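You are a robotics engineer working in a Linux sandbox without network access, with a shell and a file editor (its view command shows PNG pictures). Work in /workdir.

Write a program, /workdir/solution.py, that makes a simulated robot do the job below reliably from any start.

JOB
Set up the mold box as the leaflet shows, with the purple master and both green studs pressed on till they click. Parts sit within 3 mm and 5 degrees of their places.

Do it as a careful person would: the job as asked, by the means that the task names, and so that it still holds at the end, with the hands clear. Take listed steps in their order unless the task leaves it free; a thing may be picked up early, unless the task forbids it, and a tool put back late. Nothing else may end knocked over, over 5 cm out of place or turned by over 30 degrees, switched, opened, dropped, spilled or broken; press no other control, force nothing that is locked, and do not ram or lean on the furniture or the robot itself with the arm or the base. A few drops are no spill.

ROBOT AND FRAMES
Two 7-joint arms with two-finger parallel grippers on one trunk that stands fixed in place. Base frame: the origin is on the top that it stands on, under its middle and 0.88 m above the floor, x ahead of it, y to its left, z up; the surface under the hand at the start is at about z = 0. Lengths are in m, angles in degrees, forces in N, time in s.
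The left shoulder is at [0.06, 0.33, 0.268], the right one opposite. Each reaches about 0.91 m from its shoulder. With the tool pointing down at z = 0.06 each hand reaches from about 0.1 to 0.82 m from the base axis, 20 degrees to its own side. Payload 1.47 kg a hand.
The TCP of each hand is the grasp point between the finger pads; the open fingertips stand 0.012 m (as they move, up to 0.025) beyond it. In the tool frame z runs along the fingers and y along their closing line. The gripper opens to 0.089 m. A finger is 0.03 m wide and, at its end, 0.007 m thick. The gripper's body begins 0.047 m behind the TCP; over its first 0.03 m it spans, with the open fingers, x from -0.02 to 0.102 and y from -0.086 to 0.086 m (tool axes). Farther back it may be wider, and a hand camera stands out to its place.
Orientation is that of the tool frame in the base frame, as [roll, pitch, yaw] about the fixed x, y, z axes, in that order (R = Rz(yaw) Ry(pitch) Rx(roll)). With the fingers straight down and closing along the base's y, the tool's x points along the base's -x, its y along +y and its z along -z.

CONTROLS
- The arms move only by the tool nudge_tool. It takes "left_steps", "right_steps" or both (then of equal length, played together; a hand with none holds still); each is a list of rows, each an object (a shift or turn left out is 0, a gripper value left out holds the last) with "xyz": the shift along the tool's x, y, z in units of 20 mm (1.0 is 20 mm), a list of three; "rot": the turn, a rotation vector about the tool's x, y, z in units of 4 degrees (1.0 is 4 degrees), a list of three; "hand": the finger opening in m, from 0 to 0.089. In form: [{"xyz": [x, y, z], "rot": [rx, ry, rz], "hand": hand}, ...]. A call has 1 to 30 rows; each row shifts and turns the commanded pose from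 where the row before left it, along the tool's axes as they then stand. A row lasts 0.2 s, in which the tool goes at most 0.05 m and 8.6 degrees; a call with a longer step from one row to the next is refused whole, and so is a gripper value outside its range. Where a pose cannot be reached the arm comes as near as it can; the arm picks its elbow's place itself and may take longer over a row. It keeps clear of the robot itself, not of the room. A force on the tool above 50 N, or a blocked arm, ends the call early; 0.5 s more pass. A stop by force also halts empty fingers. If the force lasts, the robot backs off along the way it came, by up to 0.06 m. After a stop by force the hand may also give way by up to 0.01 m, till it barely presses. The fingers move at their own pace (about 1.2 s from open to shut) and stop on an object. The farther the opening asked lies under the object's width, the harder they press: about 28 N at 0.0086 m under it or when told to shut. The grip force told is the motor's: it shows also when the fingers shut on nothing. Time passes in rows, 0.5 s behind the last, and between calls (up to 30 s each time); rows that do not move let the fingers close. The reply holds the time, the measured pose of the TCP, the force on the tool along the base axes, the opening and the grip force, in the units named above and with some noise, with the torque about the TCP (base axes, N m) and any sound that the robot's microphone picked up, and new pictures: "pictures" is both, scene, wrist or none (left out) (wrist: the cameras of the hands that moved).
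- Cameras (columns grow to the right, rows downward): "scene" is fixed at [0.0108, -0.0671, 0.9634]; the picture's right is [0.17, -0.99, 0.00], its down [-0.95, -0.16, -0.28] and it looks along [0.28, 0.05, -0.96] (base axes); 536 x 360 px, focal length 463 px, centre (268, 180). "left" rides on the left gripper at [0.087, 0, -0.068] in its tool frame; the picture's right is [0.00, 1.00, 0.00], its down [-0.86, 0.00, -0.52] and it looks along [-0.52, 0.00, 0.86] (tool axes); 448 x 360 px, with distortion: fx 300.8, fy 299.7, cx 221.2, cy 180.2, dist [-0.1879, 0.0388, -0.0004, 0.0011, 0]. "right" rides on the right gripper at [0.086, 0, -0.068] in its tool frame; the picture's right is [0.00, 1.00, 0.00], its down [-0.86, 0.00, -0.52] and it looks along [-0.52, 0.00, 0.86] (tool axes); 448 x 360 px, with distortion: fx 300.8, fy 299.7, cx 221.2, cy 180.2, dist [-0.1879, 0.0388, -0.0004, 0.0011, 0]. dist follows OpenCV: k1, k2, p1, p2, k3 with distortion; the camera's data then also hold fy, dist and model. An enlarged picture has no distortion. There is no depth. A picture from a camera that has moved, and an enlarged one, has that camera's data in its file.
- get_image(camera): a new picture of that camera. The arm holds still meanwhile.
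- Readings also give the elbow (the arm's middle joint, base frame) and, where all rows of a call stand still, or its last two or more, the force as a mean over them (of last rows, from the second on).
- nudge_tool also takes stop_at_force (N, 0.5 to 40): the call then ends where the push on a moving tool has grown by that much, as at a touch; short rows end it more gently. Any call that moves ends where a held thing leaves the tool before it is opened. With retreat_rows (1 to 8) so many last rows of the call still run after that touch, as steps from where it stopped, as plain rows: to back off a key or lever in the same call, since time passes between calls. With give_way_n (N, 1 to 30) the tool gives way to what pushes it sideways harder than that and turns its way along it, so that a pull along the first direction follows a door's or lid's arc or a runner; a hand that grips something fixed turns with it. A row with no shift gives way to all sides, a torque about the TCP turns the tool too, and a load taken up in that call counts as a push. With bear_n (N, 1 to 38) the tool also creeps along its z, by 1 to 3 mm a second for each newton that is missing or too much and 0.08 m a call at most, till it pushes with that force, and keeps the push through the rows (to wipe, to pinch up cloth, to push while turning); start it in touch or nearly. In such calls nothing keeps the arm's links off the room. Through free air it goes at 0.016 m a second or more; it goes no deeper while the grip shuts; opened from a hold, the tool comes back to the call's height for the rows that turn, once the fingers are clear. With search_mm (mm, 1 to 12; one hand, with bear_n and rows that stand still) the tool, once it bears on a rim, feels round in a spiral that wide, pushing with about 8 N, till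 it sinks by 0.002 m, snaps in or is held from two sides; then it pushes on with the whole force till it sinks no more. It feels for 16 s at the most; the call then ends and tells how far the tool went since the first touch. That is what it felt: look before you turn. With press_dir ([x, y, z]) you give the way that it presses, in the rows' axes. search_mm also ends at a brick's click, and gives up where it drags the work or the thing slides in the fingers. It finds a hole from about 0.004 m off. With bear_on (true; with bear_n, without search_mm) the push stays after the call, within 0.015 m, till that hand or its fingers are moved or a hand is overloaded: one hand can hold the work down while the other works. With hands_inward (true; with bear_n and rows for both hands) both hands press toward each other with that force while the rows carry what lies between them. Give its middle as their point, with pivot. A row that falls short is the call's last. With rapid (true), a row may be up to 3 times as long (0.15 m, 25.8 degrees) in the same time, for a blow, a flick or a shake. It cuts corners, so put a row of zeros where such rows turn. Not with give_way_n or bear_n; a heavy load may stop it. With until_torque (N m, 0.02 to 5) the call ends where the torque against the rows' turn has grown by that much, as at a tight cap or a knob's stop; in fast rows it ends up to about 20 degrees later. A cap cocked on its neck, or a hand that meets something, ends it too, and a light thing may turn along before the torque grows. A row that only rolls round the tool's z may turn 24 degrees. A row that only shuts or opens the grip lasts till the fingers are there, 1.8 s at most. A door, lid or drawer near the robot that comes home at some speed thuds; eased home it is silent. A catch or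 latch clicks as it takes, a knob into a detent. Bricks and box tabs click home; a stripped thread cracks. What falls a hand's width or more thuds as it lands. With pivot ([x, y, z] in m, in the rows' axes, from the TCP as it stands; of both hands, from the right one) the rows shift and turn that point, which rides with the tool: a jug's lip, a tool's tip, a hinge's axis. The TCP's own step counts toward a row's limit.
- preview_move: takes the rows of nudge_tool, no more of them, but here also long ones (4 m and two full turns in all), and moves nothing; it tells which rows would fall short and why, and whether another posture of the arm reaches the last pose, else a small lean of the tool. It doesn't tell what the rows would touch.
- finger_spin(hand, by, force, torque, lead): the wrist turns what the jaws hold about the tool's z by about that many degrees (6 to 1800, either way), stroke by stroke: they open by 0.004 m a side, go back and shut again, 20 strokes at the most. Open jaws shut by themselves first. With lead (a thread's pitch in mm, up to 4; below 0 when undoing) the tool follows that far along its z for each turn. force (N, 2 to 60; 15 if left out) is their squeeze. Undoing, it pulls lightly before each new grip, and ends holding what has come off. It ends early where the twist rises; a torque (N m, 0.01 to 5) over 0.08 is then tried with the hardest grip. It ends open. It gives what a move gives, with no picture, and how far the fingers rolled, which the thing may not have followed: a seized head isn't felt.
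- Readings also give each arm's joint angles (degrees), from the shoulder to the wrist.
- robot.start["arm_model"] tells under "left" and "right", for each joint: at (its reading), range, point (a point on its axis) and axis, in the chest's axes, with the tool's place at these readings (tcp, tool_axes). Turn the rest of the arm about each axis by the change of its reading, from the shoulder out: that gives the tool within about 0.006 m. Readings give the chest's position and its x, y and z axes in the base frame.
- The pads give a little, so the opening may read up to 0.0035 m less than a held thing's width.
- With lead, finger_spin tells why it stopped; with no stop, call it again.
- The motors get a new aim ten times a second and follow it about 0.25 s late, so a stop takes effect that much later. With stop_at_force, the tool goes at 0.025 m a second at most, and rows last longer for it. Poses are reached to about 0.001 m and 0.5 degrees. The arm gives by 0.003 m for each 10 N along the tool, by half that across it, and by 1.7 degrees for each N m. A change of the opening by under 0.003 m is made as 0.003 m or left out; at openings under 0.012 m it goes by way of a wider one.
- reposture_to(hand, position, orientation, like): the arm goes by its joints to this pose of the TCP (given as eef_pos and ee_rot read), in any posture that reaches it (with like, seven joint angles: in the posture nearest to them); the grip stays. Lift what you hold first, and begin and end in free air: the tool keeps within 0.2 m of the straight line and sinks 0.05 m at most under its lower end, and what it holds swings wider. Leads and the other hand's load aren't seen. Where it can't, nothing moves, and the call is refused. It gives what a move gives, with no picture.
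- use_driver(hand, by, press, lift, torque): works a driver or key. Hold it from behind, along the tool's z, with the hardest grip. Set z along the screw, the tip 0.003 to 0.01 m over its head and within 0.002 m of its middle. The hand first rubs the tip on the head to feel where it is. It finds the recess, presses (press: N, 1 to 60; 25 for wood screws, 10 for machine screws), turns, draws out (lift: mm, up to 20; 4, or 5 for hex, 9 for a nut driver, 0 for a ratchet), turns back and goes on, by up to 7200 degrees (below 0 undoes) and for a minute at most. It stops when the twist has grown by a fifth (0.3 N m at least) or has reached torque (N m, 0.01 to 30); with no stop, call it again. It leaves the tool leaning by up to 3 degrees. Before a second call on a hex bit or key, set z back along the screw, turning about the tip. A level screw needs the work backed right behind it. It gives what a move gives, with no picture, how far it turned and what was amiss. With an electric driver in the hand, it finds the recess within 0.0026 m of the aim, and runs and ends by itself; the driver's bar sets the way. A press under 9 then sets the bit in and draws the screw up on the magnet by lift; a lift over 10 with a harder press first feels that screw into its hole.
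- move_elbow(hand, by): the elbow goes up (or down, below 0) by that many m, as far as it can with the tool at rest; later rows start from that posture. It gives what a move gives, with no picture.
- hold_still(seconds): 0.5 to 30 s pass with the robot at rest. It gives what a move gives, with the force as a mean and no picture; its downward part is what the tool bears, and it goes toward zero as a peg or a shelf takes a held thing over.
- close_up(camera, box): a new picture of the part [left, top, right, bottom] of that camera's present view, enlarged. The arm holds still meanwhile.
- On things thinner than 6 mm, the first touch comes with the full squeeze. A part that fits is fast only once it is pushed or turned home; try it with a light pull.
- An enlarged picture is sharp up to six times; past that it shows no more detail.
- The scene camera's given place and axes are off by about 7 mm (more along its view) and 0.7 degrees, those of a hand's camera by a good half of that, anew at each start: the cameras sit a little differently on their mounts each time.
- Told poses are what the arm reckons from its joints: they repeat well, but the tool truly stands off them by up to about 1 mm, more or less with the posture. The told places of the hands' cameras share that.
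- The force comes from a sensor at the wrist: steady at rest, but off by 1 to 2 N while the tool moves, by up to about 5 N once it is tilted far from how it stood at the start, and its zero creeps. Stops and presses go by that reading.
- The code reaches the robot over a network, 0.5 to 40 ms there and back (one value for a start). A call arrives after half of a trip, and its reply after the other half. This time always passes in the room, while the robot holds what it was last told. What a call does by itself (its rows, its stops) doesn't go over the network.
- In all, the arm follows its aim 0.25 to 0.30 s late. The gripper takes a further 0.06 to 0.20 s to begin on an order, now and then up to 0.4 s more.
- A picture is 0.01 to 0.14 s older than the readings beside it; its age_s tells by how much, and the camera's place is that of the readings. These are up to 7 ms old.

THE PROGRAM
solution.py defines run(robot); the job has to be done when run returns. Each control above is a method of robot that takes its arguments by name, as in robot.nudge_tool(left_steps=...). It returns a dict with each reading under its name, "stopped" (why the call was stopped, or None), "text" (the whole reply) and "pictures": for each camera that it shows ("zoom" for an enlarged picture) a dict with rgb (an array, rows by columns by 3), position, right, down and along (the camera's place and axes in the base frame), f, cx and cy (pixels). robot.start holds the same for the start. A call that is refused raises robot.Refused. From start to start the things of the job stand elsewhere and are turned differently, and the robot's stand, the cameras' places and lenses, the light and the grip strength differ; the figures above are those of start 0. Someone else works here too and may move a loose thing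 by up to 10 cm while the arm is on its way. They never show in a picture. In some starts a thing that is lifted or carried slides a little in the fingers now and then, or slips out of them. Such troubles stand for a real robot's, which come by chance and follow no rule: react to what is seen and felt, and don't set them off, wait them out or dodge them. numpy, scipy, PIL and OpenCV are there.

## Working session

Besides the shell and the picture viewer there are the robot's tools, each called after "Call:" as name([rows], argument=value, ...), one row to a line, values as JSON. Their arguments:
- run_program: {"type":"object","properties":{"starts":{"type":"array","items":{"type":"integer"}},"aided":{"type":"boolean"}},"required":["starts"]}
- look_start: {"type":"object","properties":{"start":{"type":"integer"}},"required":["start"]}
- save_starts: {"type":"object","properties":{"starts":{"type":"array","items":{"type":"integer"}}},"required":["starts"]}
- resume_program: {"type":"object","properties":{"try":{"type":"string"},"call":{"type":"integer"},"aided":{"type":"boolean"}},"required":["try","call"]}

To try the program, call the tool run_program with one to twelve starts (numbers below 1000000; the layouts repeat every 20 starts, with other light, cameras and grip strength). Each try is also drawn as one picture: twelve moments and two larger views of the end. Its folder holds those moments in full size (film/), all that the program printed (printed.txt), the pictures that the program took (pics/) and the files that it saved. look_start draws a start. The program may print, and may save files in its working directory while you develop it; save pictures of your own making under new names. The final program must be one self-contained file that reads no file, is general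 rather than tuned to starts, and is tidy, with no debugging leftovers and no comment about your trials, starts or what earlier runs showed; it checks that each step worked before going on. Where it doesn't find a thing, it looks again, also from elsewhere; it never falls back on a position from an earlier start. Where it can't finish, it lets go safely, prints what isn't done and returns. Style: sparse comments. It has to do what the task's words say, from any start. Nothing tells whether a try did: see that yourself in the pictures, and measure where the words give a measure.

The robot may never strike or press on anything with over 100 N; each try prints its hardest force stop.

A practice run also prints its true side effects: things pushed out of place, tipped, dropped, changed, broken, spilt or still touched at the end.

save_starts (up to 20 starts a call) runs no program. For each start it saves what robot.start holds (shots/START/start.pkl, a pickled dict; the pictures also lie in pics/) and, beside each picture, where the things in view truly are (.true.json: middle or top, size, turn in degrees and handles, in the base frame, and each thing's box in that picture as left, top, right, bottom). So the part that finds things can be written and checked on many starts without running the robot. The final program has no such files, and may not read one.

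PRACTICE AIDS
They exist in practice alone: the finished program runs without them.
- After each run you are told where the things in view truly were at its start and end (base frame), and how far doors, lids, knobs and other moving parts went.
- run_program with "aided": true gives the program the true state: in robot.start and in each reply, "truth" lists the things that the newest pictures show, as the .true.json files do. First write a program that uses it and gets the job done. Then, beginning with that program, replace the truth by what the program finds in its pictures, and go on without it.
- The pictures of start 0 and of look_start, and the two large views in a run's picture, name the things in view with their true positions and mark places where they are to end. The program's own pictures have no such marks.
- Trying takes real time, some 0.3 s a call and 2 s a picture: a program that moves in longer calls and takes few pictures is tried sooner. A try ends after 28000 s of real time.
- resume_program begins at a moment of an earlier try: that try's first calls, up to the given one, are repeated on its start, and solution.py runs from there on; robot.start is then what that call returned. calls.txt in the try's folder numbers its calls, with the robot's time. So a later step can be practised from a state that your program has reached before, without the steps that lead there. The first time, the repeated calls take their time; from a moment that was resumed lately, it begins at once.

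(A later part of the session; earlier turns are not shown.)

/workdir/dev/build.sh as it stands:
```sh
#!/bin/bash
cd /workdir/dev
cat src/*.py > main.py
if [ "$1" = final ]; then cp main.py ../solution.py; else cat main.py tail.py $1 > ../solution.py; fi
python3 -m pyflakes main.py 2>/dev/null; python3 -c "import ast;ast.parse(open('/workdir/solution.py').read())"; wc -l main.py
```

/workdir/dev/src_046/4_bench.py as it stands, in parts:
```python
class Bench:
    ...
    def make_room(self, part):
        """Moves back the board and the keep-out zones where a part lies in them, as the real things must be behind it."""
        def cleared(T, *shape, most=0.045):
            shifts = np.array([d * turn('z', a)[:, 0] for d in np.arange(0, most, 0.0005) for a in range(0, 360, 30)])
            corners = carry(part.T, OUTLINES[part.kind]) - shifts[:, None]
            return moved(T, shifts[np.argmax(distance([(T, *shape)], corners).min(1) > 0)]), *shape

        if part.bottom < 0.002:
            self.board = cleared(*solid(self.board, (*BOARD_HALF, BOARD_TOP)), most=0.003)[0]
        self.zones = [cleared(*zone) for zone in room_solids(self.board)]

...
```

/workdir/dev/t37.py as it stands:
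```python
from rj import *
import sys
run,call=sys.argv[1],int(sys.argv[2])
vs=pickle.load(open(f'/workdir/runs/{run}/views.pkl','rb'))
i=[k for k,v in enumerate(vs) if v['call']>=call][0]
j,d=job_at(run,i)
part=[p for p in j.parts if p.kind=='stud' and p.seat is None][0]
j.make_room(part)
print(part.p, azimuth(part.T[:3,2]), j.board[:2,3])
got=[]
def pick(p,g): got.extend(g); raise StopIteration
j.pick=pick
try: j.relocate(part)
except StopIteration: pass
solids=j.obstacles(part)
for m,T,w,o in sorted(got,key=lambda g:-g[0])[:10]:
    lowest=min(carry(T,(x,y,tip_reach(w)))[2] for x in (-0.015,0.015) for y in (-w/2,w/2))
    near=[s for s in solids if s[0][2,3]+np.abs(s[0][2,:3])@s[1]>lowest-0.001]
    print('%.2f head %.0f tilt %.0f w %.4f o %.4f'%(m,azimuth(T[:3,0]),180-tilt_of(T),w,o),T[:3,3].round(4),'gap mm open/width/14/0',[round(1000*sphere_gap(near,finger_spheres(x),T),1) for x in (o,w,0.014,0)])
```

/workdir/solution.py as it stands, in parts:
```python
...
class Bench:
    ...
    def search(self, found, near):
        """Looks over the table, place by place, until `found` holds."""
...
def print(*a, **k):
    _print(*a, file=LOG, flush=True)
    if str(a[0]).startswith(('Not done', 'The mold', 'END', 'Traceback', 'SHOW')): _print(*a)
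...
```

```bash
cd /workdir/dev; sed -n 59,76p ../runs/049_start179/log.txt | cut -c1-170; sed -i 's/most=0.003)\[0\]/most=0.0045)[0]/' src/4_bench.py; ./build.sh; python3 t37.py 049_start179 167 | cut -c1-90 | head -6; echo; grep -n -B9 -A3 "did not go onto" ../runs/049_start176/log.txt | cut -c1-200
```

```text
  picked #221 right head -178 w 0.0137 in_hand [-0.005   0.      0.0209] q [  32.  -24.   20.  158.   11.   45. -140.]
      #226 touch 2.5 at [ 0.2  0.8 30.1]
  let go #226 [0.2374 0.0347 0.0785] part [0.2286 0.0498 0.066 ] head 120 q [  31.   15.    4.  146.   86.   67. -160.]
    shade 1.12
    shade 0.99
  inspect 0.14 right stud [0.2303 0.0459 0.064 ] tilt 0 az -142 | no truth
  refine 0.05 n48 stud [0.2302 0.0461 0.064 ] tilt 0 az -142 | no truth
  picked #243 right head 120 w 0.0137 in_hand [0.0033 0.     0.0186] q [ 41.  -2.  24. 138.   1.  44. -56.]
  base True [0.2285 0.0464 0.0269] 161.1 0.05 [4] no truth
  HELD stud not in view 0.0137
      #249 touch 5 at [0.3 0.1 9.6]
      #250 touch 9 at [0.4 0.1 9.6]
      #251 nudge_tool ['the right tool went since the first touch: [-0.0043, -0.0013, -0.0045]']
  let go #251 [0.2413 0.0104 0.0556] part [0.24   0.0135 0.037 ] head 115 q [ 38.   3.  23. 146.  -3.  30. -51.]
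      #256 touch 4 at [0.6 0.9 4.9]
      #257 nudge_tool ['heard: snap']
      #257 touch 20 at [ 0.5  0.  28.8]
  base True [0.2272 0.0471 0.0268] 156.2 0.03 [4] no truth
1786 main.py
[ 0.3426 -0.1135  0.007 ] 115.71168752077442 [0.234 0.04 ]
-12.14 head -154 tilt 7 w 0.0180 o 0.0240 [ 0.34   -0.1148  0.0341] gap mm open/width/14/0
-12.36 head -154 tilt 11 w 0.0180 o 0.0240 [ 0.3376 -0.1159  0.0351] gap mm open/width/14/
-13.82 head 180 tilt 7 w 0.0206 o 0.0266 [ 0.3397 -0.1135  0.0331] gap mm open/width/14/0 
-14.02 head 161 tilt 7 w 0.0206 o 0.0266 [ 0.3399 -0.1126  0.0341] gap mm open/width/14/0 
-14.38 head 180 tilt 11 w 0.0206 o 0.0266 [ 0.3341 -0.1135  0.0347] gap mm open/width/14/0

14-  inspect 0.13 right master [ 0.2573 -0.0296  0.023 ] tilt 0 az -77 | no truth
15-  refine 0.11 n48 master [ 0.2569 -0.0294  0.023 ] tilt 0 az -77 | no truth
16-  picked #81 right head 150 w 0.0371 in_hand [-0.     -0.      0.0225] q [  28.  -15.   29.  147.   10.   46. -101.]
17-  base True [0.1798 0.0999 0.0267] -175.0 0.01 [3] no truth
18-  HELD master not in view 0.0371
19-      #88 touch 5 at [-0.4  0.2 12.7]
20-      #89 touch 9 at [-0.6  0.5  7.6]
21-      #90 nudge_tool ['the right tool went since the first touch: [-0.003, -0.006, 0.0002]', 'stopped in row 3 (right hand): it sank and bears again, or is held from two sides; the commanded pose i
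22-      #91 nudge_tool ['the right tool went since the first touch: [-0.0054, -0.0059, -0.0001]']
23:Setback: the master did not go onto its pin
24-      #93 reposture_to ['stopped (right hand): the held thing left the tool; the commanded pose is now the measured one']
25-Setback: the master slipped out of the fingers
26-    shade 0.17
```

```bash
cd /workdir/dev; cp -r src src_049; ./build.sh final; python3 - <<'E'
import ast,re,collections,tokenize
src=open('/workdir/solution.py').read()
t=ast.parse(src)
names=collections.Counter(re.findall(r'[A-Za-z_]\w*',src))
defs=[n.name for n in ast.walk(t) if isinstance(n,(ast.FunctionDef,ast.ClassDef))]
defs+=[x.id for n in ast.walk(t) if isinstance(n,ast.Assign) for y in n.targets for x in ast.walk(y) if isinstance(x,ast.Name)]
defs+=[x.attr for n in ast.walk(t) if isinstance(n,ast.Assign) for y in n.targets for x in ast.walk(y) if isinstance(x,ast.Attribute)]
defs+=[(a.asname or a.name) for n in ast.walk(t) if isinstance(n,(ast.Import,ast.ImportFrom)) for a in n.names]
print('used once:',sorted({d for d in defs if names[d]<2}))
for f in ast.walk(t):
    if isinstance(f,ast.FunctionDef):
        st={x.id for x in ast.walk(f) if isinstance(x,ast.Name) and isinstance(x.ctx,ast.Store)}|{a.arg for a in f.args.args}
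        ld={x.id for x in ast.walk(f) if isinstance(x,ast.Name) and isinstance(x.ctx,ast.Load)}
        u=st-ld-{'_','self'}
        if u: print('unused in',f.name,u)
print('longest line',max(map(len,src.split('\n'))),'comments',sum(k.type==tokenize.COMMENT for k in tokenize.generate_tokens(open('/workdir/solution.py').readline)))
print([l.strip()[:80] for l in src.split('\n') if re.search(r'\bopen\(|pickle|truth|imwrite|sleep|print\(',l)])
E
md5sum ../solution.py
```

```text
1786 main.py
used once: []
longest line 138 comments 21
["print(f'One {NAMES[part.kind]} does not sit right.')", "print('Setback:', trouble)", "print('The mold box is set up.')", 'print(f"Not done, as {reason}. Not in place: {\', \'.join(NAMES[kind] for kind, _ ']
3fcf69524876adcb6c473a0540fe8f29  ../solution.py
```

```bash
cd /workdir/dev; md5sum ../solution.py; cat src/*.py | md5sum; ls ../runs | tail -2
```

```text
3fcf69524876adcb6c473a0540fe8f29  ../solution.py
3fcf69524876adcb6c473a0540fe8f29  -
049_start178
049_start179
```

Call:
run_program(starts=[180,181,182,183,184,185,186,187,188,189])

```text
start 180: the program ran to its end; ended at 529 s after 380 calls; force stops 0; side effects: none; picture: runs/050_start180/film.png
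truly, at the start (base frame, m): grooved base middle [0.288, 0.028, 0.022], turned -92.0 degrees; blue wall middle [0.261, 0.284, 0.036], turned -2.0 degrees; orange wall middle [0.281, -0.166, 0.036], turned -2.0 degrees; blue wall middle [0.259, 0.224, 0.036], turned -2.0 degrees; orange wall middle [0.279, -0.226, 0.036], turned -2.0 degrees; paperweight master middle [0.179, -0.002, 0.023], turned -149.0 degrees; locating stud middle [0.21, 0.152, 0.016], turned 177.0 degrees; locating stud middle [0.341, -0.079, 0.016], turned -3.0 degrees; paint shaker plug middle [0.673, 0.15, 0.24], turned -90.0 degrees; paint shaker rubber cup middle [0.453, 0.23, 0.082], slid to -0.0 (shut 0.0, open 0.004); mold box leaflet middle [0.495, -0.06, 0.133], turned -90.0 degrees; paint shaker middle [0.453, 0.23, 0.035], turned -90.0 degrees; ultraviolet lamp middle [0.418, -0.42, 0.048], turned -90.0 degrees; paint shaker cord middle [0.627, 0.167, 0.062]; ultraviolet lamp start button middle [0.368, -0.485, 0.1], slid to -0.0 (shut 0.0, open 0.003); ultraviolet lamp tray middle [0.375, -0.42, 0.019], slid to 0.0 (shut 0.0, open 0.13)
truly, at the end (base frame, m): grooved base middle [0.288, 0.029, 0.022], turned -92.0 degrees; blue wall middle [0.328, 0.028, 0.048], turned -92.0 degrees; orange wall middle [0.287, -0.011, 0.048], turned -2.0 degrees; blue wall middle [0.249, 0.031, 0.048], turned 88.0 degrees; orange wall middle [0.29, 0.069, 0.048], turned -2.0 degrees; paperweight master middle [0.288, 0.029, 0.041], turned -134.0 degrees; locating stud middle [0.313, 0.003, 0.036], turned -66.0 degrees; locating stud middle [0.264, 0.055, 0.036], turned 120.0 degrees; ink bottle middle [0.568, -0.35, 0.578], turned -110.0 degrees; ink bottle middle [0.569, -0.304, 0.578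], turned -58.0 degrees; ink bottle middle [0.565, -0.397, 0.578], turned -108.0 degrees; ink bottle middle [0.567, -0.252, 0.578], turned -100.0 degrees; ink bottle middle [0.567, -0.445, 0.578], turned -112.0 degrees; ink bottle middle [0.566, -0.493, 0.578], turned -91.0 degrees; resin stirrer head middle [0.396, 0.45, 0.299], slid to 0.0 (shut 0.0, open 0.11)
truly, parts that move: paint shaker rubber cup slides from 0 (shut) to 4 (open) mm: -0 at the start, -0 to -0 on the way, -0 at the end; ultraviolet lamp start button slides from 0 (shut) to 3 (open) mm: -0 at the start, -0 to -0 on the way, -0 at the end; ultraviolet lamp tray slides from 0 (shut) to 130 (open) mm: 0 at the start, 0 to 0 on the way, 0 at the end; resin stirrer paddle turns from 0 (shut) to 360 (open) degrees: 0 at the start, 0 to 0 on the way, 0 at the end; resin stirrer power switch turns from 0 (shut) to 40 (open) degrees: -0 at the start, -0 to -0 on the way, -0 at the end; resin bench first stack first drawer slides from 0 (shut) to 380 (open) mm: 0 at the start, 0 to 0 on the way, 0 at the end; resin stirrer head slides from 0 (shut) to 110 (open) mm: 0 at the start, 0 to 0 on the way, 0 at the end
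Setback: the fingers missed the stud
Setback: the stud slipped out of the fingers
The mold box is set up.

start 181: the program ran to its end; ended at 589 s after 399 calls; force stops 0; side effects: none; picture: runs/050_start181/film.png
truly, at the start (base frame, m): grooved base middle [0.275, 0.113, 0.022], turned -92.0 degrees; blue wall middle [0.247, 0.369, 0.036], turned -2.0 degrees; orange wall middle [0.268, -0.082, 0.036], turned -2.0 degrees; blue wall middle [0.246, 0.309, 0.036], turned -2.0 degrees; orange wall middle [0.267, -0.142, 0.036], turned -2.0 degrees; paperweight master middle [0.192, -0.037, 0.023], turned -143.0 degrees; locating stud middle [0.176, 0.275, 0.016], turned 134.0 degrees; locating stud middle [0.244, -0.014, 0.016], turned 36.0 degrees; mold box leaflet middle [0.491, 0.039, 0.133], turned -91.0 degrees; paint shaker rubber cup middle [0.453, 0.33, 0.082], slid to -0.0 (shut 0.0, open 0.004); resin stirrer head middle [0.397, 0.55, 0.299], slid to 0.0 (shut 0.0, open 0.11); paint shaker plug middle [0.673, 0.25, 0.24], turned -90.0 degrees; paint shaker middle [0.453, 0.33, 0.035], turned -90.0 degrees; resin stirrer paddle middle [0.348, 0.55, 0.184], turned to 0.0 degrees (shut 0.0, open 360.0); resin stirrer plug middle [0.673, 0.45, 0.24], turned -90.0 degrees; paint shaker cord middle [0.627, 0.267, 0.062]
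truly, at the end (base frame, m): grooved base middle [0.275, 0.113, 0.022], turned -92.0 degrees; blue wall middle [0.315, 0.112, 0.048], turned -91.0 degrees; orange wall middle [0.274, 0.073, 0.048], turned -1.0 degrees; blue wall middle [0.235, 0.114, 0.048], turned 89.0 degrees; orange wall middle [0.276, 0.153, 0.048], turned -1.0 degrees; paperweight master middle [0.275, 0.113, 0.041], turned -97.0 degrees; locating stud middle [0.3, 0.087, 0.036], turned -66.0 degrees; locating stud middle [0.25, 0.14, 0.036], turned -69.0 degrees; ink bottle middle [0.567, -0.345, 0.578], turned -112.0 degrees; ink bottle middle [0.565, -0.297, 0.578], turned -108.0 degrees; ink bottle middle [0.566, -0.393, 0.578], turned -91.0 degrees; ink bottle middle [0.568, -0.25, 0.578], turned -110.0 degrees; ink bottle middle [0.569, -0.204, 0.578], turned -58.0 degrees; ink bottle middle [0.567, -0.152, 0.578], turned -100.0 degrees
truly, parts that move: paint shaker rubber cup slides from 0 (shut) to 4 (open) mm: -0 at the start, -0 to -0 on the way, -0 at the end; resin stirrer head slides from 0 (shut) to 110 (open) mm: 0 at the start, 0 to 0 on the way, 0 at the end; resin stirrer paddle turns from 0 (shut) to 360 (open) degrees: 0 at the start, 0 to 0 on the way, 0 at the end; resin stirrer power switch turns from 0 (shut) to 40 (open) degrees: -0 at the start, -0 to -0 on the way, -0 at the end; ultraviolet lamp start button slides from 0 (shut) to 3 (open) mm: -0 at the start, -0 to -0 on the way, -0 at the end; ultraviolet lamp tray slides from 0 (shut) to 130 (open) mm: 0 at the start, 0 to 0 on the way, 0 at the end; resin bench first stack first drawer slides from 0 (shut) to 380 (open) mm: 0 at the start, 0 to 0 on the way, 0 at the end
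Setback: the orange wall slipped out of the fingers
The mold box is set up.

start 182: the program ran to its end; ended at 652 s after 456 calls; force stops 0; side effects: none; picture: runs/050_start182/film.png
truly, at the start (base frame, m): grooved base middle [0.198, -0.1, 0.022], turned -94.0 degrees; blue wall middle [0.265, 0.248, 0.036], turned 0.0 degrees; orange wall middle [0.299, -0.202, 0.036], turned 0.0 degrees; blue wall middle [0.265, 0.188, 0.036], turned 0.0 degrees; orange wall middle [0.299, -0.262, 0.036], turned 0.0 degrees; paperweight master middle [0.209, 0.135, 0.023], turned 123.0 degrees; locating stud middle [0.214, 0.051, 0.016], turned 64.0 degrees; locating stud middle [0.304, -0.134, 0.016], turned 66.0 degrees; ultraviolet lamp start button middle [0.368, -0.485, 0.1], slid to -0.0 (shut 0.0, open 0.003); mold box leaflet middle [0.508, -0.079, 0.133], turned -90.0 degrees; ultraviolet lamp middle [0.418, -0.42, 0.048], turned -90.0 degrees; ultraviolet lamp plug middle [0.672, -0.52, 0.24], turned -90.0 degrees; ultraviolet lamp tray middle [0.375, -0.42, 0.019], slid to 0.0 (shut 0.0, open 0.13); paint shaker rubber cup middle [0.453, 0.23, 0.082], slid to -0.0 (shut 0.0, open 0.004); coaster mold middle [0.382, -0.66, 0.01], turned -180.0 degrees; paint shaker cord middle [0.627, 0.167, 0.062]
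truly, at the end (base frame, m): grooved base middle [0.235, -0.101, 0.022], turned -95.0 degrees; blue wall middle [0.275, -0.105, 0.048], turned -95.0 degrees; orange wall middle [0.232, -0.141, 0.048], turned -5.0 degrees; blue wall middle [0.196, -0.098, 0.048], turned -95.0 degrees; orange wall middle [0.239, -0.062, 0.048], turned -5.0 degrees; paperweight master middle [0.235, -0.101, 0.041], turned 78.0 degrees; locating stud middle [0.259, -0.129, 0.036], turned -114.0 degrees; locating stud middle [0.212, -0.074, 0.036], turned 22.0 degrees; ink bottle middle [0.568, -0.35, 0.578], turned -110.0 degrees; ink bottle middle [0.569, -0.304, 0.578], turned -58.0 degrees; ink bottle middle [0.565, -0.397, 0.578], turned -108.0 degrees; ink bottle middle [0.567, -0.252, 0.578], turned -100.0 degrees; ink bottle middle [0.567, -0.445, 0.578], turned -112.0 degrees; ink bottle middle [0.566, -0.493, 0.578], turned -91.0 degrees; resin stirrer head middle [0.396, 0.45, 0.299], slid to 0.0 (shut 0.0, open 0.11)
truly, parts that move: ultraviolet lamp start button slides from 0 (shut) to 3 (open) mm: -0 at the start, -0 to -0 on the way, -0 at the end; ultraviolet lamp tray slides from 0 (shut) to 130 (open) mm: 0 at the start, 0 to 0 on the way, 0 at the end; paint shaker rubber cup slides from 0 (shut) to 4 (open) mm: -0 at the start, -0 to -0 on the way, -0 at the end; resin stirrer paddle turns from 0 (shut) to 360 (open) degrees: 0 at the start, 0 to 0 on the way, 0 at the end; resin stirrer power switch turns from 0 (shut) to 40 (open) degrees: -0 at the start, -0 to -0 on the way, -0 at the end; resin bench first stack first drawer slides from 0 (shut) to 380 (open) mm: 0 at the start, 0 to 0 on the way, 0 at the end; resin stirrer head slides from 0 (shut) to 110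 (open) mm: 0 at the start, 0 to 0 on the way, 0 at the end
Setback: the stud slipped out of the fingers
Setback: the stud slipped out of the fingers
Setback: the stud slipped out of the fingers
Setback: the blue wall slipped out of the fingers
The mold box is set up.

start 183: the program ran to its end; ended at 570 s after 379 calls; force stops 0; side effects: none; picture: runs/050_start183/film.png
truly, at the start (base frame, m): grooved base middle [0.207, 0.052, 0.022], turned 113.0 degrees; blue wall middle [0.228, 0.3, 0.036], turned 2.0 degrees; orange wall middle [0.277, -0.149, 0.036], turned 2.0 degrees; blue wall middle [0.23, 0.24, 0.036], turned 2.0 degrees; orange wall middle [0.279, -0.209, 0.036], turned 2.0 degrees; paperweight master middle [0.308, 0.195, 0.023], turned -66.0 degrees; locating stud middle [0.257, 0.333, 0.016], turned 88.0 degrees; locating stud middle [0.227, 0.324, 0.016], turned -91.0 degrees; paint shaker rubber cup middle [0.453, 0.28, 0.082], slid to -0.0 (shut 0.0, open 0.004); paint shaker plug middle [0.673, 0.2, 0.24], turned -90.0 degrees; mold box leaflet middle [0.489, -0.014, 0.133], turned -88.0 degrees; paint shaker middle [0.453, 0.28, 0.035], turned -90.0 degrees; paint shaker cord middle [0.627, 0.217, 0.062]; ultraviolet lamp middle [0.418, -0.37, 0.048], turned -90.0 degrees; resin stirrer paddle middle [0.348, 0.5, 0.184], turned to 0.0 degrees (shut 0.0, open 360.0); mold making board middle [0.256, 0.046, 0.01], turned -88.0 degrees
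truly, at the end (base frame, m): grooved base middle [0.207, 0.052, 0.022], turned 113.0 degrees; blue wall middle [0.244, 0.068, 0.048], turned -66.0 degrees; orange wall middle [0.223, 0.015, 0.048], turned 23.0 degrees; blue wall middle [0.17, 0.036, 0.048], turned -67.0 degrees; orange wall middle [0.191, 0.089, 0.048], turned 23.0 degrees; paperweight master middle [0.207, 0.052, 0.041], turned -113.0 degrees; locating stud middle [0.241, 0.039, 0.036], turned -79.0 degrees; locating stud middle [0.174, 0.066, 0.036], turned 60.0 degrees; ink bottle middle [0.565, -0.347, 0.578], turned -108.0 degrees; ink bottle middle [0.568, -0.3, 0.578], turned -110.0 degrees; ink bottle middle [0.567, -0.395, 0.578], turned -112.0 degrees; ink bottle middle [0.569, -0.254, 0.578], turned -58.0 degrees; ink bottle middle [0.566, -0.443, 0.578], turned -91.0 degrees; ink bottle middle [0.567, -0.202, 0.578], turned -100.0 degrees; resin stirrer head middle [0.396, 0.5, 0.299], slid to 0.0 (shut 0.0, open 0.11)
truly, parts that move: paint shaker rubber cup slides from 0 (shut) to 4 (open) mm: -0 at the start, -0 to -0 on the way, -0 at the end; resin stirrer paddle turns from 0 (shut) to 360 (open) degrees: 0 at the start, 0 to 0 on the way, 0 at the end; resin stirrer power switch turns from 0 (shut) to 40 (open) degrees: -0 at the start, -0 to -0 on the way, -0 at the end; ultraviolet lamp start button slides from 0 (shut) to 3 (open) mm: -0 at the start, -0 to -0 on the way, -0 at the end; ultraviolet lamp tray slides from 0 (shut) to 130 (open) mm: 0 at the start, 0 to 0 on the way, 0 at the end; resin bench first stack first drawer slides from 0 (shut) to 380 (open) mm: 0 at the start, 0 to 0 on the way, 0 at the end; resin stirrer head slides from 0 (shut) to 110 (open)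 mm: 0 at the start, 0 to 0 on the way, 0 at the end
The mold box is set up.

start 184: the program ran to its end; ended at 630 s after 423 calls; force stops 0; side effects: none; picture: runs/050_start184/film.png
truly, at the start (base frame, m): grooved base middle [0.145, -0.1, 0.022], turned -9.0 degrees; blue wall middle [0.215, 0.245, 0.036], turned 0.0 degrees; orange wall middle [0.249, -0.205, 0.036], turned 0.0 degrees; blue wall middle [0.215, 0.185, 0.036], turned 0.0 degrees; orange wall middle [0.249, -0.265, 0.036], turned 0.0 degrees; paperweight master middle [0.126, 0.047, 0.02], turned 34.0 degrees; locating stud middle [0.26, -0.173, 0.016], turned 124.0 degrees; locating stud middle [0.329, -0.148, 0.016], turned 125.0 degrees; mold box leaflet middle [0.486, -0.078, 0.133], turned -90.0 degrees; ultraviolet lamp plug middle [0.623, -0.52, 0.24], turned -90.0 degrees; ultraviolet lamp start button middle [0.318, -0.485, 0.1], slid to -0.0 (shut 0.0, open 0.003); ultraviolet lamp middle [0.368, -0.42, 0.048], turned -90.0 degrees; ultraviolet lamp cord middle [0.576, -0.497, 0.061]; paint shaker plug middle [0.623, 0.15, 0.24], turned -90.0 degrees; ultraviolet lamp tray middle [0.325, -0.42, 0.019], slid to 0.0 (shut 0.0, open 0.13); felt wiping block middle [0.473, -0.62, 0.017], turned -90.0 degrees
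truly, at the end (base frame, m): grooved base middle [0.184, -0.101, 0.022], turned -13.0 degrees; blue wall middle [0.193, -0.063, 0.048], turned -13.0 degrees; orange wall middle [0.223, -0.111, 0.048], turned 77.0 degrees; blue wall middle [0.174, -0.141, 0.048], turned -13.0 degrees; orange wall middle [0.145, -0.092, 0.048], turned -103.0 degrees; paperweight master middle [0.184, -0.101, 0.041], turned 22.0 degrees; locating stud middle [0.153, -0.12, 0.036], turned 64.0 degrees; locating stud middle [0.215, -0.082, 0.036], turned 58.0 degrees; ink bottle middle [0.518, -0.35, 0.578], turned -110.0 degrees; ink bottle middle [0.519, -0.303, 0.578], turned -58.0 degrees; ink bottle middle [0.515, -0.397, 0.578], turned -108.0 degrees; ink bottle middle [0.517, -0.252, 0.578], turned -100.0 degrees; ink bottle middle [0.517, -0.445, 0.578], turned -112.0 degrees; ink bottle middle [0.517, -0.493, 0.578], turned -91.0 degrees; resin stirrer head middle [0.346, 0.45, 0.299], slid to 0.0 (shut 0.0, open 0.11)
truly, parts that move: ultraviolet lamp start button slides from 0 (shut) to 3 (open) mm: -0 at the start, -0 to -0 on the way, -0 at the end; ultraviolet lamp tray slides from 0 (shut) to 130 (open) mm: 0 at the start, 0 to 0 on the way, 0 at the end; paint shaker rubber cup slides from 0 (shut) to 4 (open) mm: -0 at the start, -0 to -0 on the way, -0 at the end; resin stirrer head slides from 0 (shut) to 110 (open) mm: 0 at the start, 0 to 0 on the way, 0 at the end; resin stirrer paddle turns from 0 (shut) to 360 (open) degrees: 0 at the start, 0 to 0 on the way, 0 at the end; resin stirrer power switch turns from 0 (shut) to 40 (open) degrees: -0 at the start, -0 to -0 on the way, -0 at the end
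The mold box is set up.

start 185: the program ran to its end; ended at 543 s after 365 calls; force stops 0; side effects: none; picture: runs/050_start185/film.png
truly, at the start (base frame, m): grooved base middle [0.291, 0.111, 0.022], turned -90.0 degrees; blue wall middle [0.255, 0.366, 0.036], turned 0.0 degrees; orange wall middle [0.291, -0.084, 0.036], turned 0.0 degrees; blue wall middle [0.255, 0.306, 0.036], turned 0.0 degrees; orange wall middle [0.291, -0.144, 0.036], turned 0.0 degrees; paperweight master middle [0.217, -0.022, 0.023], turned 140.0 degrees; locating stud middle [0.334, -0.047, 0.016], turned 105.0 degrees; locating stud middle [0.268, 0.276, 0.016], turned -41.0 degrees; mold box leaflet middle [0.512, 0.037, 0.133], turned -89.0 degrees; ultraviolet lamp middle [0.418, -0.32, 0.048], turned -90.0 degrees; ultraviolet lamp start button middle [0.368, -0.385, 0.1], slid to -0.0 (shut 0.0, open 0.003); paint shaker plug middle [0.673, 0.25, 0.24], turned -90.0 degrees; ultraviolet lamp tray middle [0.375, -0.32, 0.019], slid to 0.0 (shut 0.0, open 0.13); paint shaker rubber cup middle [0.453, 0.33, 0.082], slid to -0.0 (shut 0.0, open 0.004); mold making board middle [0.276, 0.111, 0.01], turned -90.0 degrees; paint shaker middle [0.453, 0.33, 0.035], turned -90.0 degrees
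truly, at the end (base frame, m): grooved base middle [0.291, 0.111, 0.022], turned -90.0 degrees; blue wall middle [0.331, 0.111, 0.048], turned -90.0 degrees; orange wall middle [0.291, 0.071, 0.048], turned 0.0 degrees; blue wall middle [0.251, 0.111, 0.048], turned 90.0 degrees; orange wall middle [0.291, 0.151, 0.048], turned 0.0 degrees; paperweight master middle [0.291, 0.111, 0.041], turned 154.0 degrees; locating stud middle [0.266, 0.136, 0.036], turned 180.0 degrees; locating stud middle [0.317, 0.085, 0.036], turned -94.0 degrees; ink bottle middle [0.565, -0.297, 0.578], turned -108.0 degrees; ink bottle middle [0.567, -0.345, 0.578], turned -112.0 degrees; ink bottle middle [0.566, -0.393, 0.578], turned -91.0 degrees; ink bottle middle [0.568, -0.25, 0.578], turned -110.0 degrees; ink bottle middle [0.569, -0.204, 0.578], turned -58.0 degrees; ink bottle middle [0.567, -0.152, 0.578], turned -100.0 degrees
truly, parts that move: ultraviolet lamp start button slides from 0 (shut) to 3 (open) mm: -0 at the start, -0 to -0 on the way, -0 at the end; ultraviolet lamp tray slides from 0 (shut) to 130 (open) mm: 0 at the start, 0 to 0 on the way, 0 at the end; paint shaker rubber cup slides from 0 (shut) to 4 (open) mm: -0 at the start, -0 to -0 on the way, -0 at the end; resin stirrer power switch turns from 0 (shut) to 40 (open) degrees: -0 at the start, -0 to -0 on the way, -0 at the end; resin stirrer paddle turns from 0 (shut) to 360 (open) degrees: 0 at the start, 0 to 0 on the way, 0 at the end
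The mold box is set up.

start 186: the program ran to its end; ended at 480 s after 340 calls; force stops 0; side effects: none; picture: runs/050_start186/film.png
truly, at the start (base frame, m): grooved base middle [0.28, 0.032, 0.022], turned 2.0 degrees; blue wall middle [0.253, 0.257, 0.036], turned -1.0 degrees; orange wall middle [0.283, -0.193, 0.036], turned -1.0 degrees; blue wall middle [0.253, 0.197, 0.036], turned -1.0 degrees; orange wall middle [0.282, -0.253, 0.036], turned -1.0 degrees; paperweight master middle [0.323, -0.118, 0.023], turned 147.0 degrees; locating stud middle [0.358, 0.178, 0.016], turned 147.0 degrees; locating stud middle [0.291, 0.17, 0.016], turned -81.0 degrees; mold box leaflet middle [0.509, -0.081, 0.133], turned -91.0 degrees; ultraviolet lamp middle [0.418, -0.42, 0.048], turned -90.0 degrees; paint shaker rubber cup middle [0.453, 0.23, 0.082], slid to -0.0 (shut 0.0, open 0.004); paint shaker plug middle [0.673, 0.15, 0.24], turned -90.0 degrees; ultraviolet lamp tray middle [0.375, -0.42, 0.019], slid to 0.0 (shut 0.0, open 0.13); ultraviolet lamp start button middle [0.368, -0.485, 0.1], slid to -0.0 (shut 0.0, open 0.003); paint shaker middle [0.453, 0.23, 0.035], turned -90.0 degrees; resin stirrer head middle [0.396, 0.45, 0.299], slid to 0.0 (shut 0.0, open 0.11)
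truly, at the end (base frame, m): grooved base middle [0.28, 0.033, 0.022], turned 2.0 degrees; blue wall middle [0.282, -0.007, 0.048], turned 2.0 degrees; orange wall middle [0.24, 0.032, 0.048], turned -88.0 degrees; blue wall middle [0.279, 0.073, 0.048], turned 2.0 degrees; orange wall middle [0.321, 0.034, 0.048], turned -88.0 degrees; paperweight master middle [0.28, 0.033, 0.041], turned 162.0 degrees; locating stud middle [0.256, 0.006, 0.036], turned -103.0 degrees; locating stud middle [0.305, 0.059, 0.036], turned 166.0 degrees; ink bottle middle [0.568, -0.35, 0.578], turned -110.0 degrees; ink bottle middle [0.569, -0.304, 0.578], turned -58.0 degrees; ink bottle middle [0.565, -0.397, 0.578], turned -108.0 degrees; ink bottle middle [0.567, -0.252, 0.578], turned -100.0 degrees; ink bottle middle [0.567, -0.445, 0.578], turned -112.0 degrees; ink bottle middle [0.566, -0.493, 0.578], turned -91.0 degrees; resin stirrer head middle [0.396, 0.45, 0.299], slid to 0.0 (shut 0.0, open 0.11)
truly, parts that move: paint shaker rubber cup slides from 0 (shut) to 4 (open) mm: -0 at the start, -0 to -0 on the way, -0 at the end; ultraviolet lamp tray slides from 0 (shut) to 130 (open) mm: 0 at the start, 0 to 0 on the way, 0 at the end; ultraviolet lamp start button slides from 0 (shut) to 3 (open) mm: -0 at the start, -0 to -0 on the way, -0 at the end; resin stirrer head slides from 0 (shut) to 110 (open) mm: 0 at the start, 0 to 0 on the way, 0 at the end; resin stirrer paddle turns from 0 (shut) to 360 (open) degrees: 0 at the start, 0 to 0 on the way, 0 at the end; resin stirrer power switch turns from 0 (shut) to 40 (open) degrees: -0 at the start, -0 to -0 on the way, -0 at the end; resin bench first stack first drawer slides from 0 (shut) to 380 (open) mm: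 0 at the start, 0 to 0 on the way, 0 at the end
The mold box is set up.

start 187: the program ran to its end; ended at 596 s after 400 calls; force stops 0; side effects: none; picture: runs/050_start187/film.png
truly, at the start (base frame, m): grooved base middle [0.3, -0.01, 0.022], turned -90.0 degrees; blue wall middle [0.265, 0.245, 0.036], turned 0.0 degrees; orange wall middle [0.299, -0.205, 0.036], turned 0.0 degrees; blue wall middle [0.265, 0.185, 0.036], turned 0.0 degrees; orange wall middle [0.299, -0.265, 0.036], turned 0.0 degrees; paperweight master middle [0.224, -0.155, 0.023], turned -79.0 degrees; locating stud middle [0.163, 0.195, 0.007], turned -111.0 degrees; locating stud middle [0.334, -0.103, 0.016], turned -49.0 degrees; ultraviolet lamp plug middle [0.673, -0.52, 0.24], turned -90.0 degrees; mold box leaflet middle [0.517, -0.072, 0.133], turned -88.0 degrees; paint shaker rubber cup middle [0.453, 0.23, 0.082], slid to -0.0 (shut 0.0, open 0.004); ultraviolet lamp start button middle [0.368, -0.485, 0.1], slid to -0.0 (shut 0.0, open 0.003); ultraviolet lamp middle [0.418, -0.42, 0.048], turned -90.0 degrees; paint shaker cord middle [0.627, 0.167, 0.062]; paint shaker middle [0.453, 0.23, 0.035], turned -90.0 degrees; ultraviolet lamp cord middle [0.626, -0.497, 0.061]
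truly, at the end (base frame, m): grooved base middle [0.303, -0.013, 0.022], turned -90.0 degrees; blue wall middle [0.343, -0.014, 0.048], turned -90.0 degrees; orange wall middle [0.303, -0.053, 0.048], turned 0.0 degrees; blue wall middle [0.263, -0.013, 0.048], turned -90.0 degrees; orange wall middle [0.304, 0.027, 0.048], turned -1.0 degrees; paperweight master middle [0.303, -0.013, 0.041], turned -35.0 degrees; locating stud middle [0.328, -0.039, 0.036], turned -146.0 degrees; locating stud middle [0.277, 0.013, 0.036], turned 129.0 degrees; ink bottle middle [0.568, -0.35, 0.578], turned -110.0 degrees; ink bottle middle [0.569, -0.303, 0.578], turned -58.0 degrees; ink bottle middle [0.565, -0.397, 0.578], turned -108.0 degrees; ink bottle middle [0.567, -0.252, 0.578], turned -100.0 degrees; ink bottle middle [0.567, -0.445, 0.578], turned -112.0 degrees; ink bottle middle [0.567, -0.493, 0.578], turned -91.0 degrees; resin stirrer head middle [0.396, 0.45, 0.299], slid to 0.0 (shut 0.0, open 0.11)
truly, parts that move: paint shaker rubber cup slides from 0 (shut) to 4 (open) mm: -0 at the start, -0 to -0 on the way, -0 at the end; ultraviolet lamp start button slides from 0 (shut) to 3 (open) mm: -0 at the start, -0 to -0 on the way, -0 at the end; ultraviolet lamp tray slides from 0 (shut) to 130 (open) mm: 0 at the start, 0 to 0 on the way, 0 at the end; resin stirrer paddle turns from 0 (shut) to 360 (open) degrees: 0 at the start, 0 to 0 on the way, 0 at the end; resin stirrer power switch turns from 0 (shut) to 40 (open) degrees: -0 at the start, -0 to -0 on the way, -0 at the end; resin bench first stack first drawer slides from 0 (shut) to 380 (open) mm: 0 at the start, 0 to 0 on the way, 0 at the end; resin bench first stack second drawer slides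 from 0 (shut) to 380 (open) mm: 0 at the start, 0 to 0 on the way, 0 at the end; resin stirrer head slides from 0 (shut) to 110 (open) mm: 0 at the start, 0 to 0 on the way, 0 at the end
Setback: the blue wall slipped out of the fingers
The mold box is set up.

start 188: the program ran to its end; ended at 536 s after 364 calls; force stops 0; side effects: none; picture: runs/050_start188/film.png
truly, at the start (base frame, m): grooved base middle [0.296, 0.041, 0.022], turned -90.0 degrees; blue wall middle [0.26, 0.296, 0.036], turned 0.0 degrees; orange wall middle [0.297, -0.154, 0.036], turned 0.0 degrees; blue wall middle [0.26, 0.236, 0.036], turned 0.0 degrees; orange wall middle [0.297, -0.214, 0.036], turned 0.0 degrees; paperweight master middle [0.172, 0.171, 0.02], turned 29.0 degrees; locating stud middle [0.154, 0.099, 0.007], turned -122.0 degrees; locating stud middle [0.352, -0.06, 0.016], turned -61.0 degrees; ultraviolet lamp middle [0.418, -0.37, 0.048], turned -90.0 degrees; mold box leaflet middle [0.507, -0.023, 0.133], turned -90.0 degrees; ultraviolet lamp start button middle [0.368, -0.435, 0.1], slid to -0.0 (shut 0.0, open 0.003); ultraviolet lamp tray middle [0.375, -0.37, 0.019], slid to 0.0 (shut 0.0, open 0.13); paint shaker rubber cup middle [0.453, 0.28, 0.082], slid to -0.0 (shut 0.0, open 0.004); paint shaker plug middle [0.673, 0.2, 0.24], turned -90.0 degrees; mold making board middle [0.281, 0.041, 0.01], turned -90.0 degrees; paint shaker middle [0.453, 0.28, 0.035], turned -90.0 degrees
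truly, at the end (base frame, m): grooved base middle [0.296, 0.038, 0.022], turned -91.0 degrees; blue wall middle [0.336, 0.038, 0.048], turned -91.0 degrees; orange wall middle [0.296, -0.002, 0.048], turned -1.0 degrees; blue wall middle [0.256, 0.039, 0.048], turned 89.0 degrees; orange wall middle [0.297, 0.078, 0.048], turned -1.0 degrees; paperweight master middle [0.296, 0.038, 0.041], turned -55.0 degrees; locating stud middle [0.321, 0.012, 0.036], turned 65.0 degrees; locating stud middle [0.271, 0.064, 0.036], turned -69.0 degrees; ink bottle middle [0.565, -0.347, 0.578], turned -108.0 degrees; ink bottle middle [0.568, -0.3, 0.578], turned -110.0 degrees; ink bottle middle [0.567, -0.395, 0.578], turned -112.0 degrees; ink bottle middle [0.569, -0.254, 0.578], turned -58.0 degrees; ink bottle middle [0.566, -0.443, 0.578], turned -91.0 degrees; ink bottle middle [0.567, -0.202, 0.578], turned -100.0 degrees
truly, parts that move: ultraviolet lamp start button slides from 0 (shut) to 3 (open) mm: -0 at the start, -0 to -0 on the way, -0 at the end; ultraviolet lamp tray slides from 0 (shut) to 130 (open) mm: 0 at the start, 0 to 0 on the way, 0 at the end; paint shaker rubber cup slides from 0 (shut) to 4 (open) mm: -0 at the start, -0 to -0 on the way, -0 at the end; resin stirrer power switch turns from 0 (shut) to 40 (open) degrees: -0 at the start, -0 to -0 on the way, -0 at the end; resin bench first stack first drawer slides from 0 (shut) to 380 (open) mm: 0 at the start, 0 to 0 on the way, 0 at the end; resin stirrer paddle turns from 0 (shut) to 360 (open) degrees: 0 at the start, 0 to 0 on the way, 0 at the end
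The mold box is set up.

start 189: the program ran to its end; ended at 499 s after 350 calls; force stops 0; side effects: none; picture: runs/050_start189/film.png
truly, at the start (base frame, m): grooved base middle [0.207, 0.021, 0.022], turned 22.0 degrees; blue wall middle [0.255, 0.266, 0.036], turned -1.0 degrees; orange wall middle [0.285, -0.185, 0.036], turned -1.0 degrees; blue wall middle [0.255, 0.206, 0.036], turned -1.0 degrees; orange wall middle [0.284, -0.245, 0.036], turned -1.0 degrees; paperweight master middle [0.178, -0.225, 0.023], turned -106.0 degrees; locating stud middle [0.176, 0.235, 0.016], turned -52.0 degrees; locating stud middle [0.331, 0.03, 0.016], turned 110.0 degrees; paint shaker rubber cup middle [0.453, 0.23, 0.082], slid to -0.0 (shut 0.0, open 0.004); paint shaker plug middle [0.673, 0.15, 0.24], turned -90.0 degrees; paint shaker middle [0.453, 0.23, 0.035], turned -90.0 degrees; resin stirrer head middle [0.396, 0.45, 0.299], slid to 0.0 (shut 0.0, open 0.11); mold box leaflet middle [0.517, -0.06, 0.133], turned -92.0 degrees; mold making board middle [0.273, 0.01, 0.01], turned -91.0 degrees; resin stirrer paddle middle [0.348, 0.45, 0.184], turned to 0.0 degrees (shut 0.0, open 360.0); paint shaker cord middle [0.627, 0.167, 0.062]
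truly, at the end (base frame, m): grooved base middle [0.219, 0.021, 0.022], turned 21.0 degrees; blue wall middle [0.233, -0.016, 0.048], turned 21.0 degrees; orange wall middle [0.182, 0.007, 0.048], turned 111.0 degrees; blue wall middle [0.205, 0.058, 0.048], turned 21.0 degrees; orange wall middle [0.257, 0.035, 0.048], turned -69.0 degrees; paperweight master middle [0.219, 0.021, 0.041], turned -107.0 degrees; locating stud middle [0.204, -0.012, 0.036], turned -13.0 degrees; locating stud middle [0.233, 0.054, 0.036], turned -67.0 degrees; ink bottle middle [0.568, -0.35, 0.578], turned -110.0 degrees; ink bottle middle [0.569, -0.304, 0.578], turned -58.0 degrees; ink bottle middle [0.565, -0.397, 0.578], turned -108.0 degrees; ink bottle middle [0.567, -0.252, 0.578], turned -100.0 degrees; ink bottle middle [0.567, -0.445, 0.578], turned -112.0 degrees; ink bottle middle [0.566, -0.493, 0.578], turned -91.0 degrees; resin stirrer head middle [0.396, 0.45, 0.299], slid to 0.0 (shut 0.0, open 0.11)
truly, parts that move: paint shaker rubber cup slides from 0 (shut) to 4 (open) mm: -0 at the start, -0 to -0 on the way, -0 at the end; resin stirrer head slides from 0 (shut) to 110 (open) mm: 0 at the start, 0 to 0 on the way, 0 at the end; resin stirrer paddle turns from 0 (shut) to 360 (open) degrees: 0 at the start, 0 to 0 on the way, 0 at the end; ultraviolet lamp tray slides from 0 (shut) to 130 (open) mm: 0 at the start, 0 to 0 on the way, 0 at the end; ultraviolet lamp start button slides from 0 (shut) to 3 (open) mm: -0 at the start, -0 to -0 on the way, -0 at the end; resin stirrer power switch turns from 0 (shut) to 40 (open) degrees: -0 at the start, -0 to -0 on the way, -0 at the end; resin bench first stack first drawer slides from 0 (shut) to 380 (open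) mm: 0 at the start, 0 to 0 on the way, 0 at the end; resin bench first stack second drawer slides from 0 (shut) to 380 (open) mm: 0 at the start, 0 to 0 on the way, 0 at the end
The mold box is set up.
```

```bash
cd /workdir/dev; cat > meas.py <<'E'
import sys,numpy as np
# per line: start, base x y yaw, then blue, orange, blue, orange (x y z yaw), master (x y z), two studs (x y z), in mm
for l in sys.stdin:
    v=list(map(float,l.split())); s,b,yaw=int(v[0]),np.array(v[1:3]),v[3]
    a=np.radians(yaw); R=np.array([[np.cos(a),np.sin(a)],[-np.sin(a),np.cos(a)]])
    e,ang=[],[]
    for i in range(4):
        x,y,z,t=v[4+4*i:8+4*i]; p=np.abs(R@(np.array([x,y])-b))
        e.append(np.linalg.norm(np.r_[p,z]-((0,40,48),(40,0,48))[i%2])); ang.append(abs((t-yaw-90*(i%2)+90)%180-90))
    e.append(np.linalg.norm(np.array(v[20:23])-(*b,41)))
    sg=[]
    for k in (23,26):
        p=R@(np.array(v[k:k+2])-b); sg.append(int(np.sign(p[0]*p[1]))); e.append(np.linalg.norm(np.r_[np.abs(p),v[k+2]]-(25,25,36)))
    print(s,'worst %.1f mm %.0f deg'%(max(e),max(ang)),'diagonal',sg)
E
python3 meas.py <<'E'
180 288 29 -92 328 28 48 -92 287 -11 48 -2 249 31 48 88 290 69 48 -2 288 29 41 313 3 36 264 55 36
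181 275 113 -92 315 112 48 -91 274 73 48 -1 235 114 48 89 276 153 48 -1 275 113 41 300 87 36 250 140 36
182 235 -101 -95 275 -105 48 -95 232 -141 48 -5 196 -98 48 -95 239 -62 48 -5 235 -101 41 259 -129 36 212 -74 36
183 207 52 113 244 68 48 -66 223 15 48 23 170 36 48 -67 191 89 48 23 207 52 41 241 39 36 174 66 36
184 184 -101 -13 193 -63 48 -13 223 -111 48 77 174 -141 48 -13 145 -92 48 -103 184 -101 41 153 -120 36 215 -82 36
185 291 111 -90 331 111 48 -90 291 71 48 0 251 111 48 90 291 151 48 0 291 111 41 266 136 36 317 85 36
186 280 33 2 282 -7 48 2 240 32 48 -88 279 73 48 2 321 34 48 -88 280 33 41 256 6 36 305 59 36
187 303 -13 -90 343 -14 48 -90 303 -53 48 0 263 -13 48 -90 304 27 48 -1 303 -13 41 328 -39 36 277 13 36
188 296 38 -91 336 38 48 -91 296 -2 48 -1 256 39 48 89 297 78 48 -1 296 38 41 321 12 36 271 64 36
189 219 21 21 233 -16 48 21 182 7 48 111 205 58 48 21 257 35 48 -69 219 21 41 204 -12 36 233 54 36
E
cat > ends.py <<'E'
import sys,glob,cv2,numpy as np
ims=[]
for d in sorted(glob.glob('/workdir/runs/%s*'%sys.argv[1])):
    im=cv2.imread(sorted(glob.glob(d+'/film/11_*'))[0]); hsv=cv2.cvtColor(cv2.blur(im,(3,3)),cv2.COLOR_BGR2HSV)
    im=cv2.resize(im,(400,269),interpolation=cv2.INTER_AREA); cv2.putText(im,d[-3:],(5,20),0,0.7,(0,0,255),2); ims.append(im)
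ims+=[np.zeros_like(ims[0])]*(-len(ims)%4)
cv2.imwrite('/workdir/v/a.png',np.vstack([np.hstack(ims[i:i+4]) for i in range(0,len(ims),4)]))
E
python3 ends.py 050; head -c 500 ../runs/050_start182/calls.txt; grep -c -i -E "snap|click" ../runs/050*/calls.txt | tr '\n' ' '
```

```text
180 worst 1.1 mm 0 deg diagonal [1, 1]
181 worst 1.4 mm 1 deg diagonal [1, 1]
182 worst 1.6 mm 0 deg diagonal [1, 1]
183 worst 1.2 mm 1 deg diagonal [1, 1]
184 worst 1.4 mm 0 deg diagonal [1, 1]
185 worst 1.4 mm 0 deg diagonal [1, 1]
186 worst 1.1 mm 0 deg diagonal [1, 1]
187 worst 1.4 mm 1 deg diagonal [1, 1]
188 worst 0.7 mm 0 deg diagonal [1, 1]
189 worst 0.9 mm 0 deg diagonal [1, 1]
1 4.5 s nudge_tool
2 6.4 s reposture_to
3 7.7 s reposture_to
4 9.4 s reposture_to
5 9.4 s get_image
6 11.5 s reposture_to
7 12.8 s reposture_to
8 15.0 s reposture_to
9 15.0 s get_image
10 17.7 s reposture_to
11 20.3 s reposture_to
12 22.9 s reposture_to
13 25.5 s reposture_to
14 28.1 s reposture_to
15 30.6 s reposture_to
16 30.6 s get_image
17 34.4 s reposture_to
18 37.5 s reposture_to
19 37.5 s get_image
20 39.1 s reposture_to
21 39.1 s get_image
22 42.2 s reposture_to
23 45.2 s reposture_to
24../runs/050_start180/calls.txt:0 ../runs/050_start181/calls.txt:0 ../runs/050_start182/calls.txt:0 ../runs/050_start183/calls.txt:0 ../runs/050_start184/calls.txt:0 ../runs/050_start185/calls.txt:0 ../runs/050_start186/calls.txt:0 ../runs/050_start187/calls.txt:0 ../runs/050_start188/calls.txt:0 ../runs/050_start189/calls.txt:0 
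```

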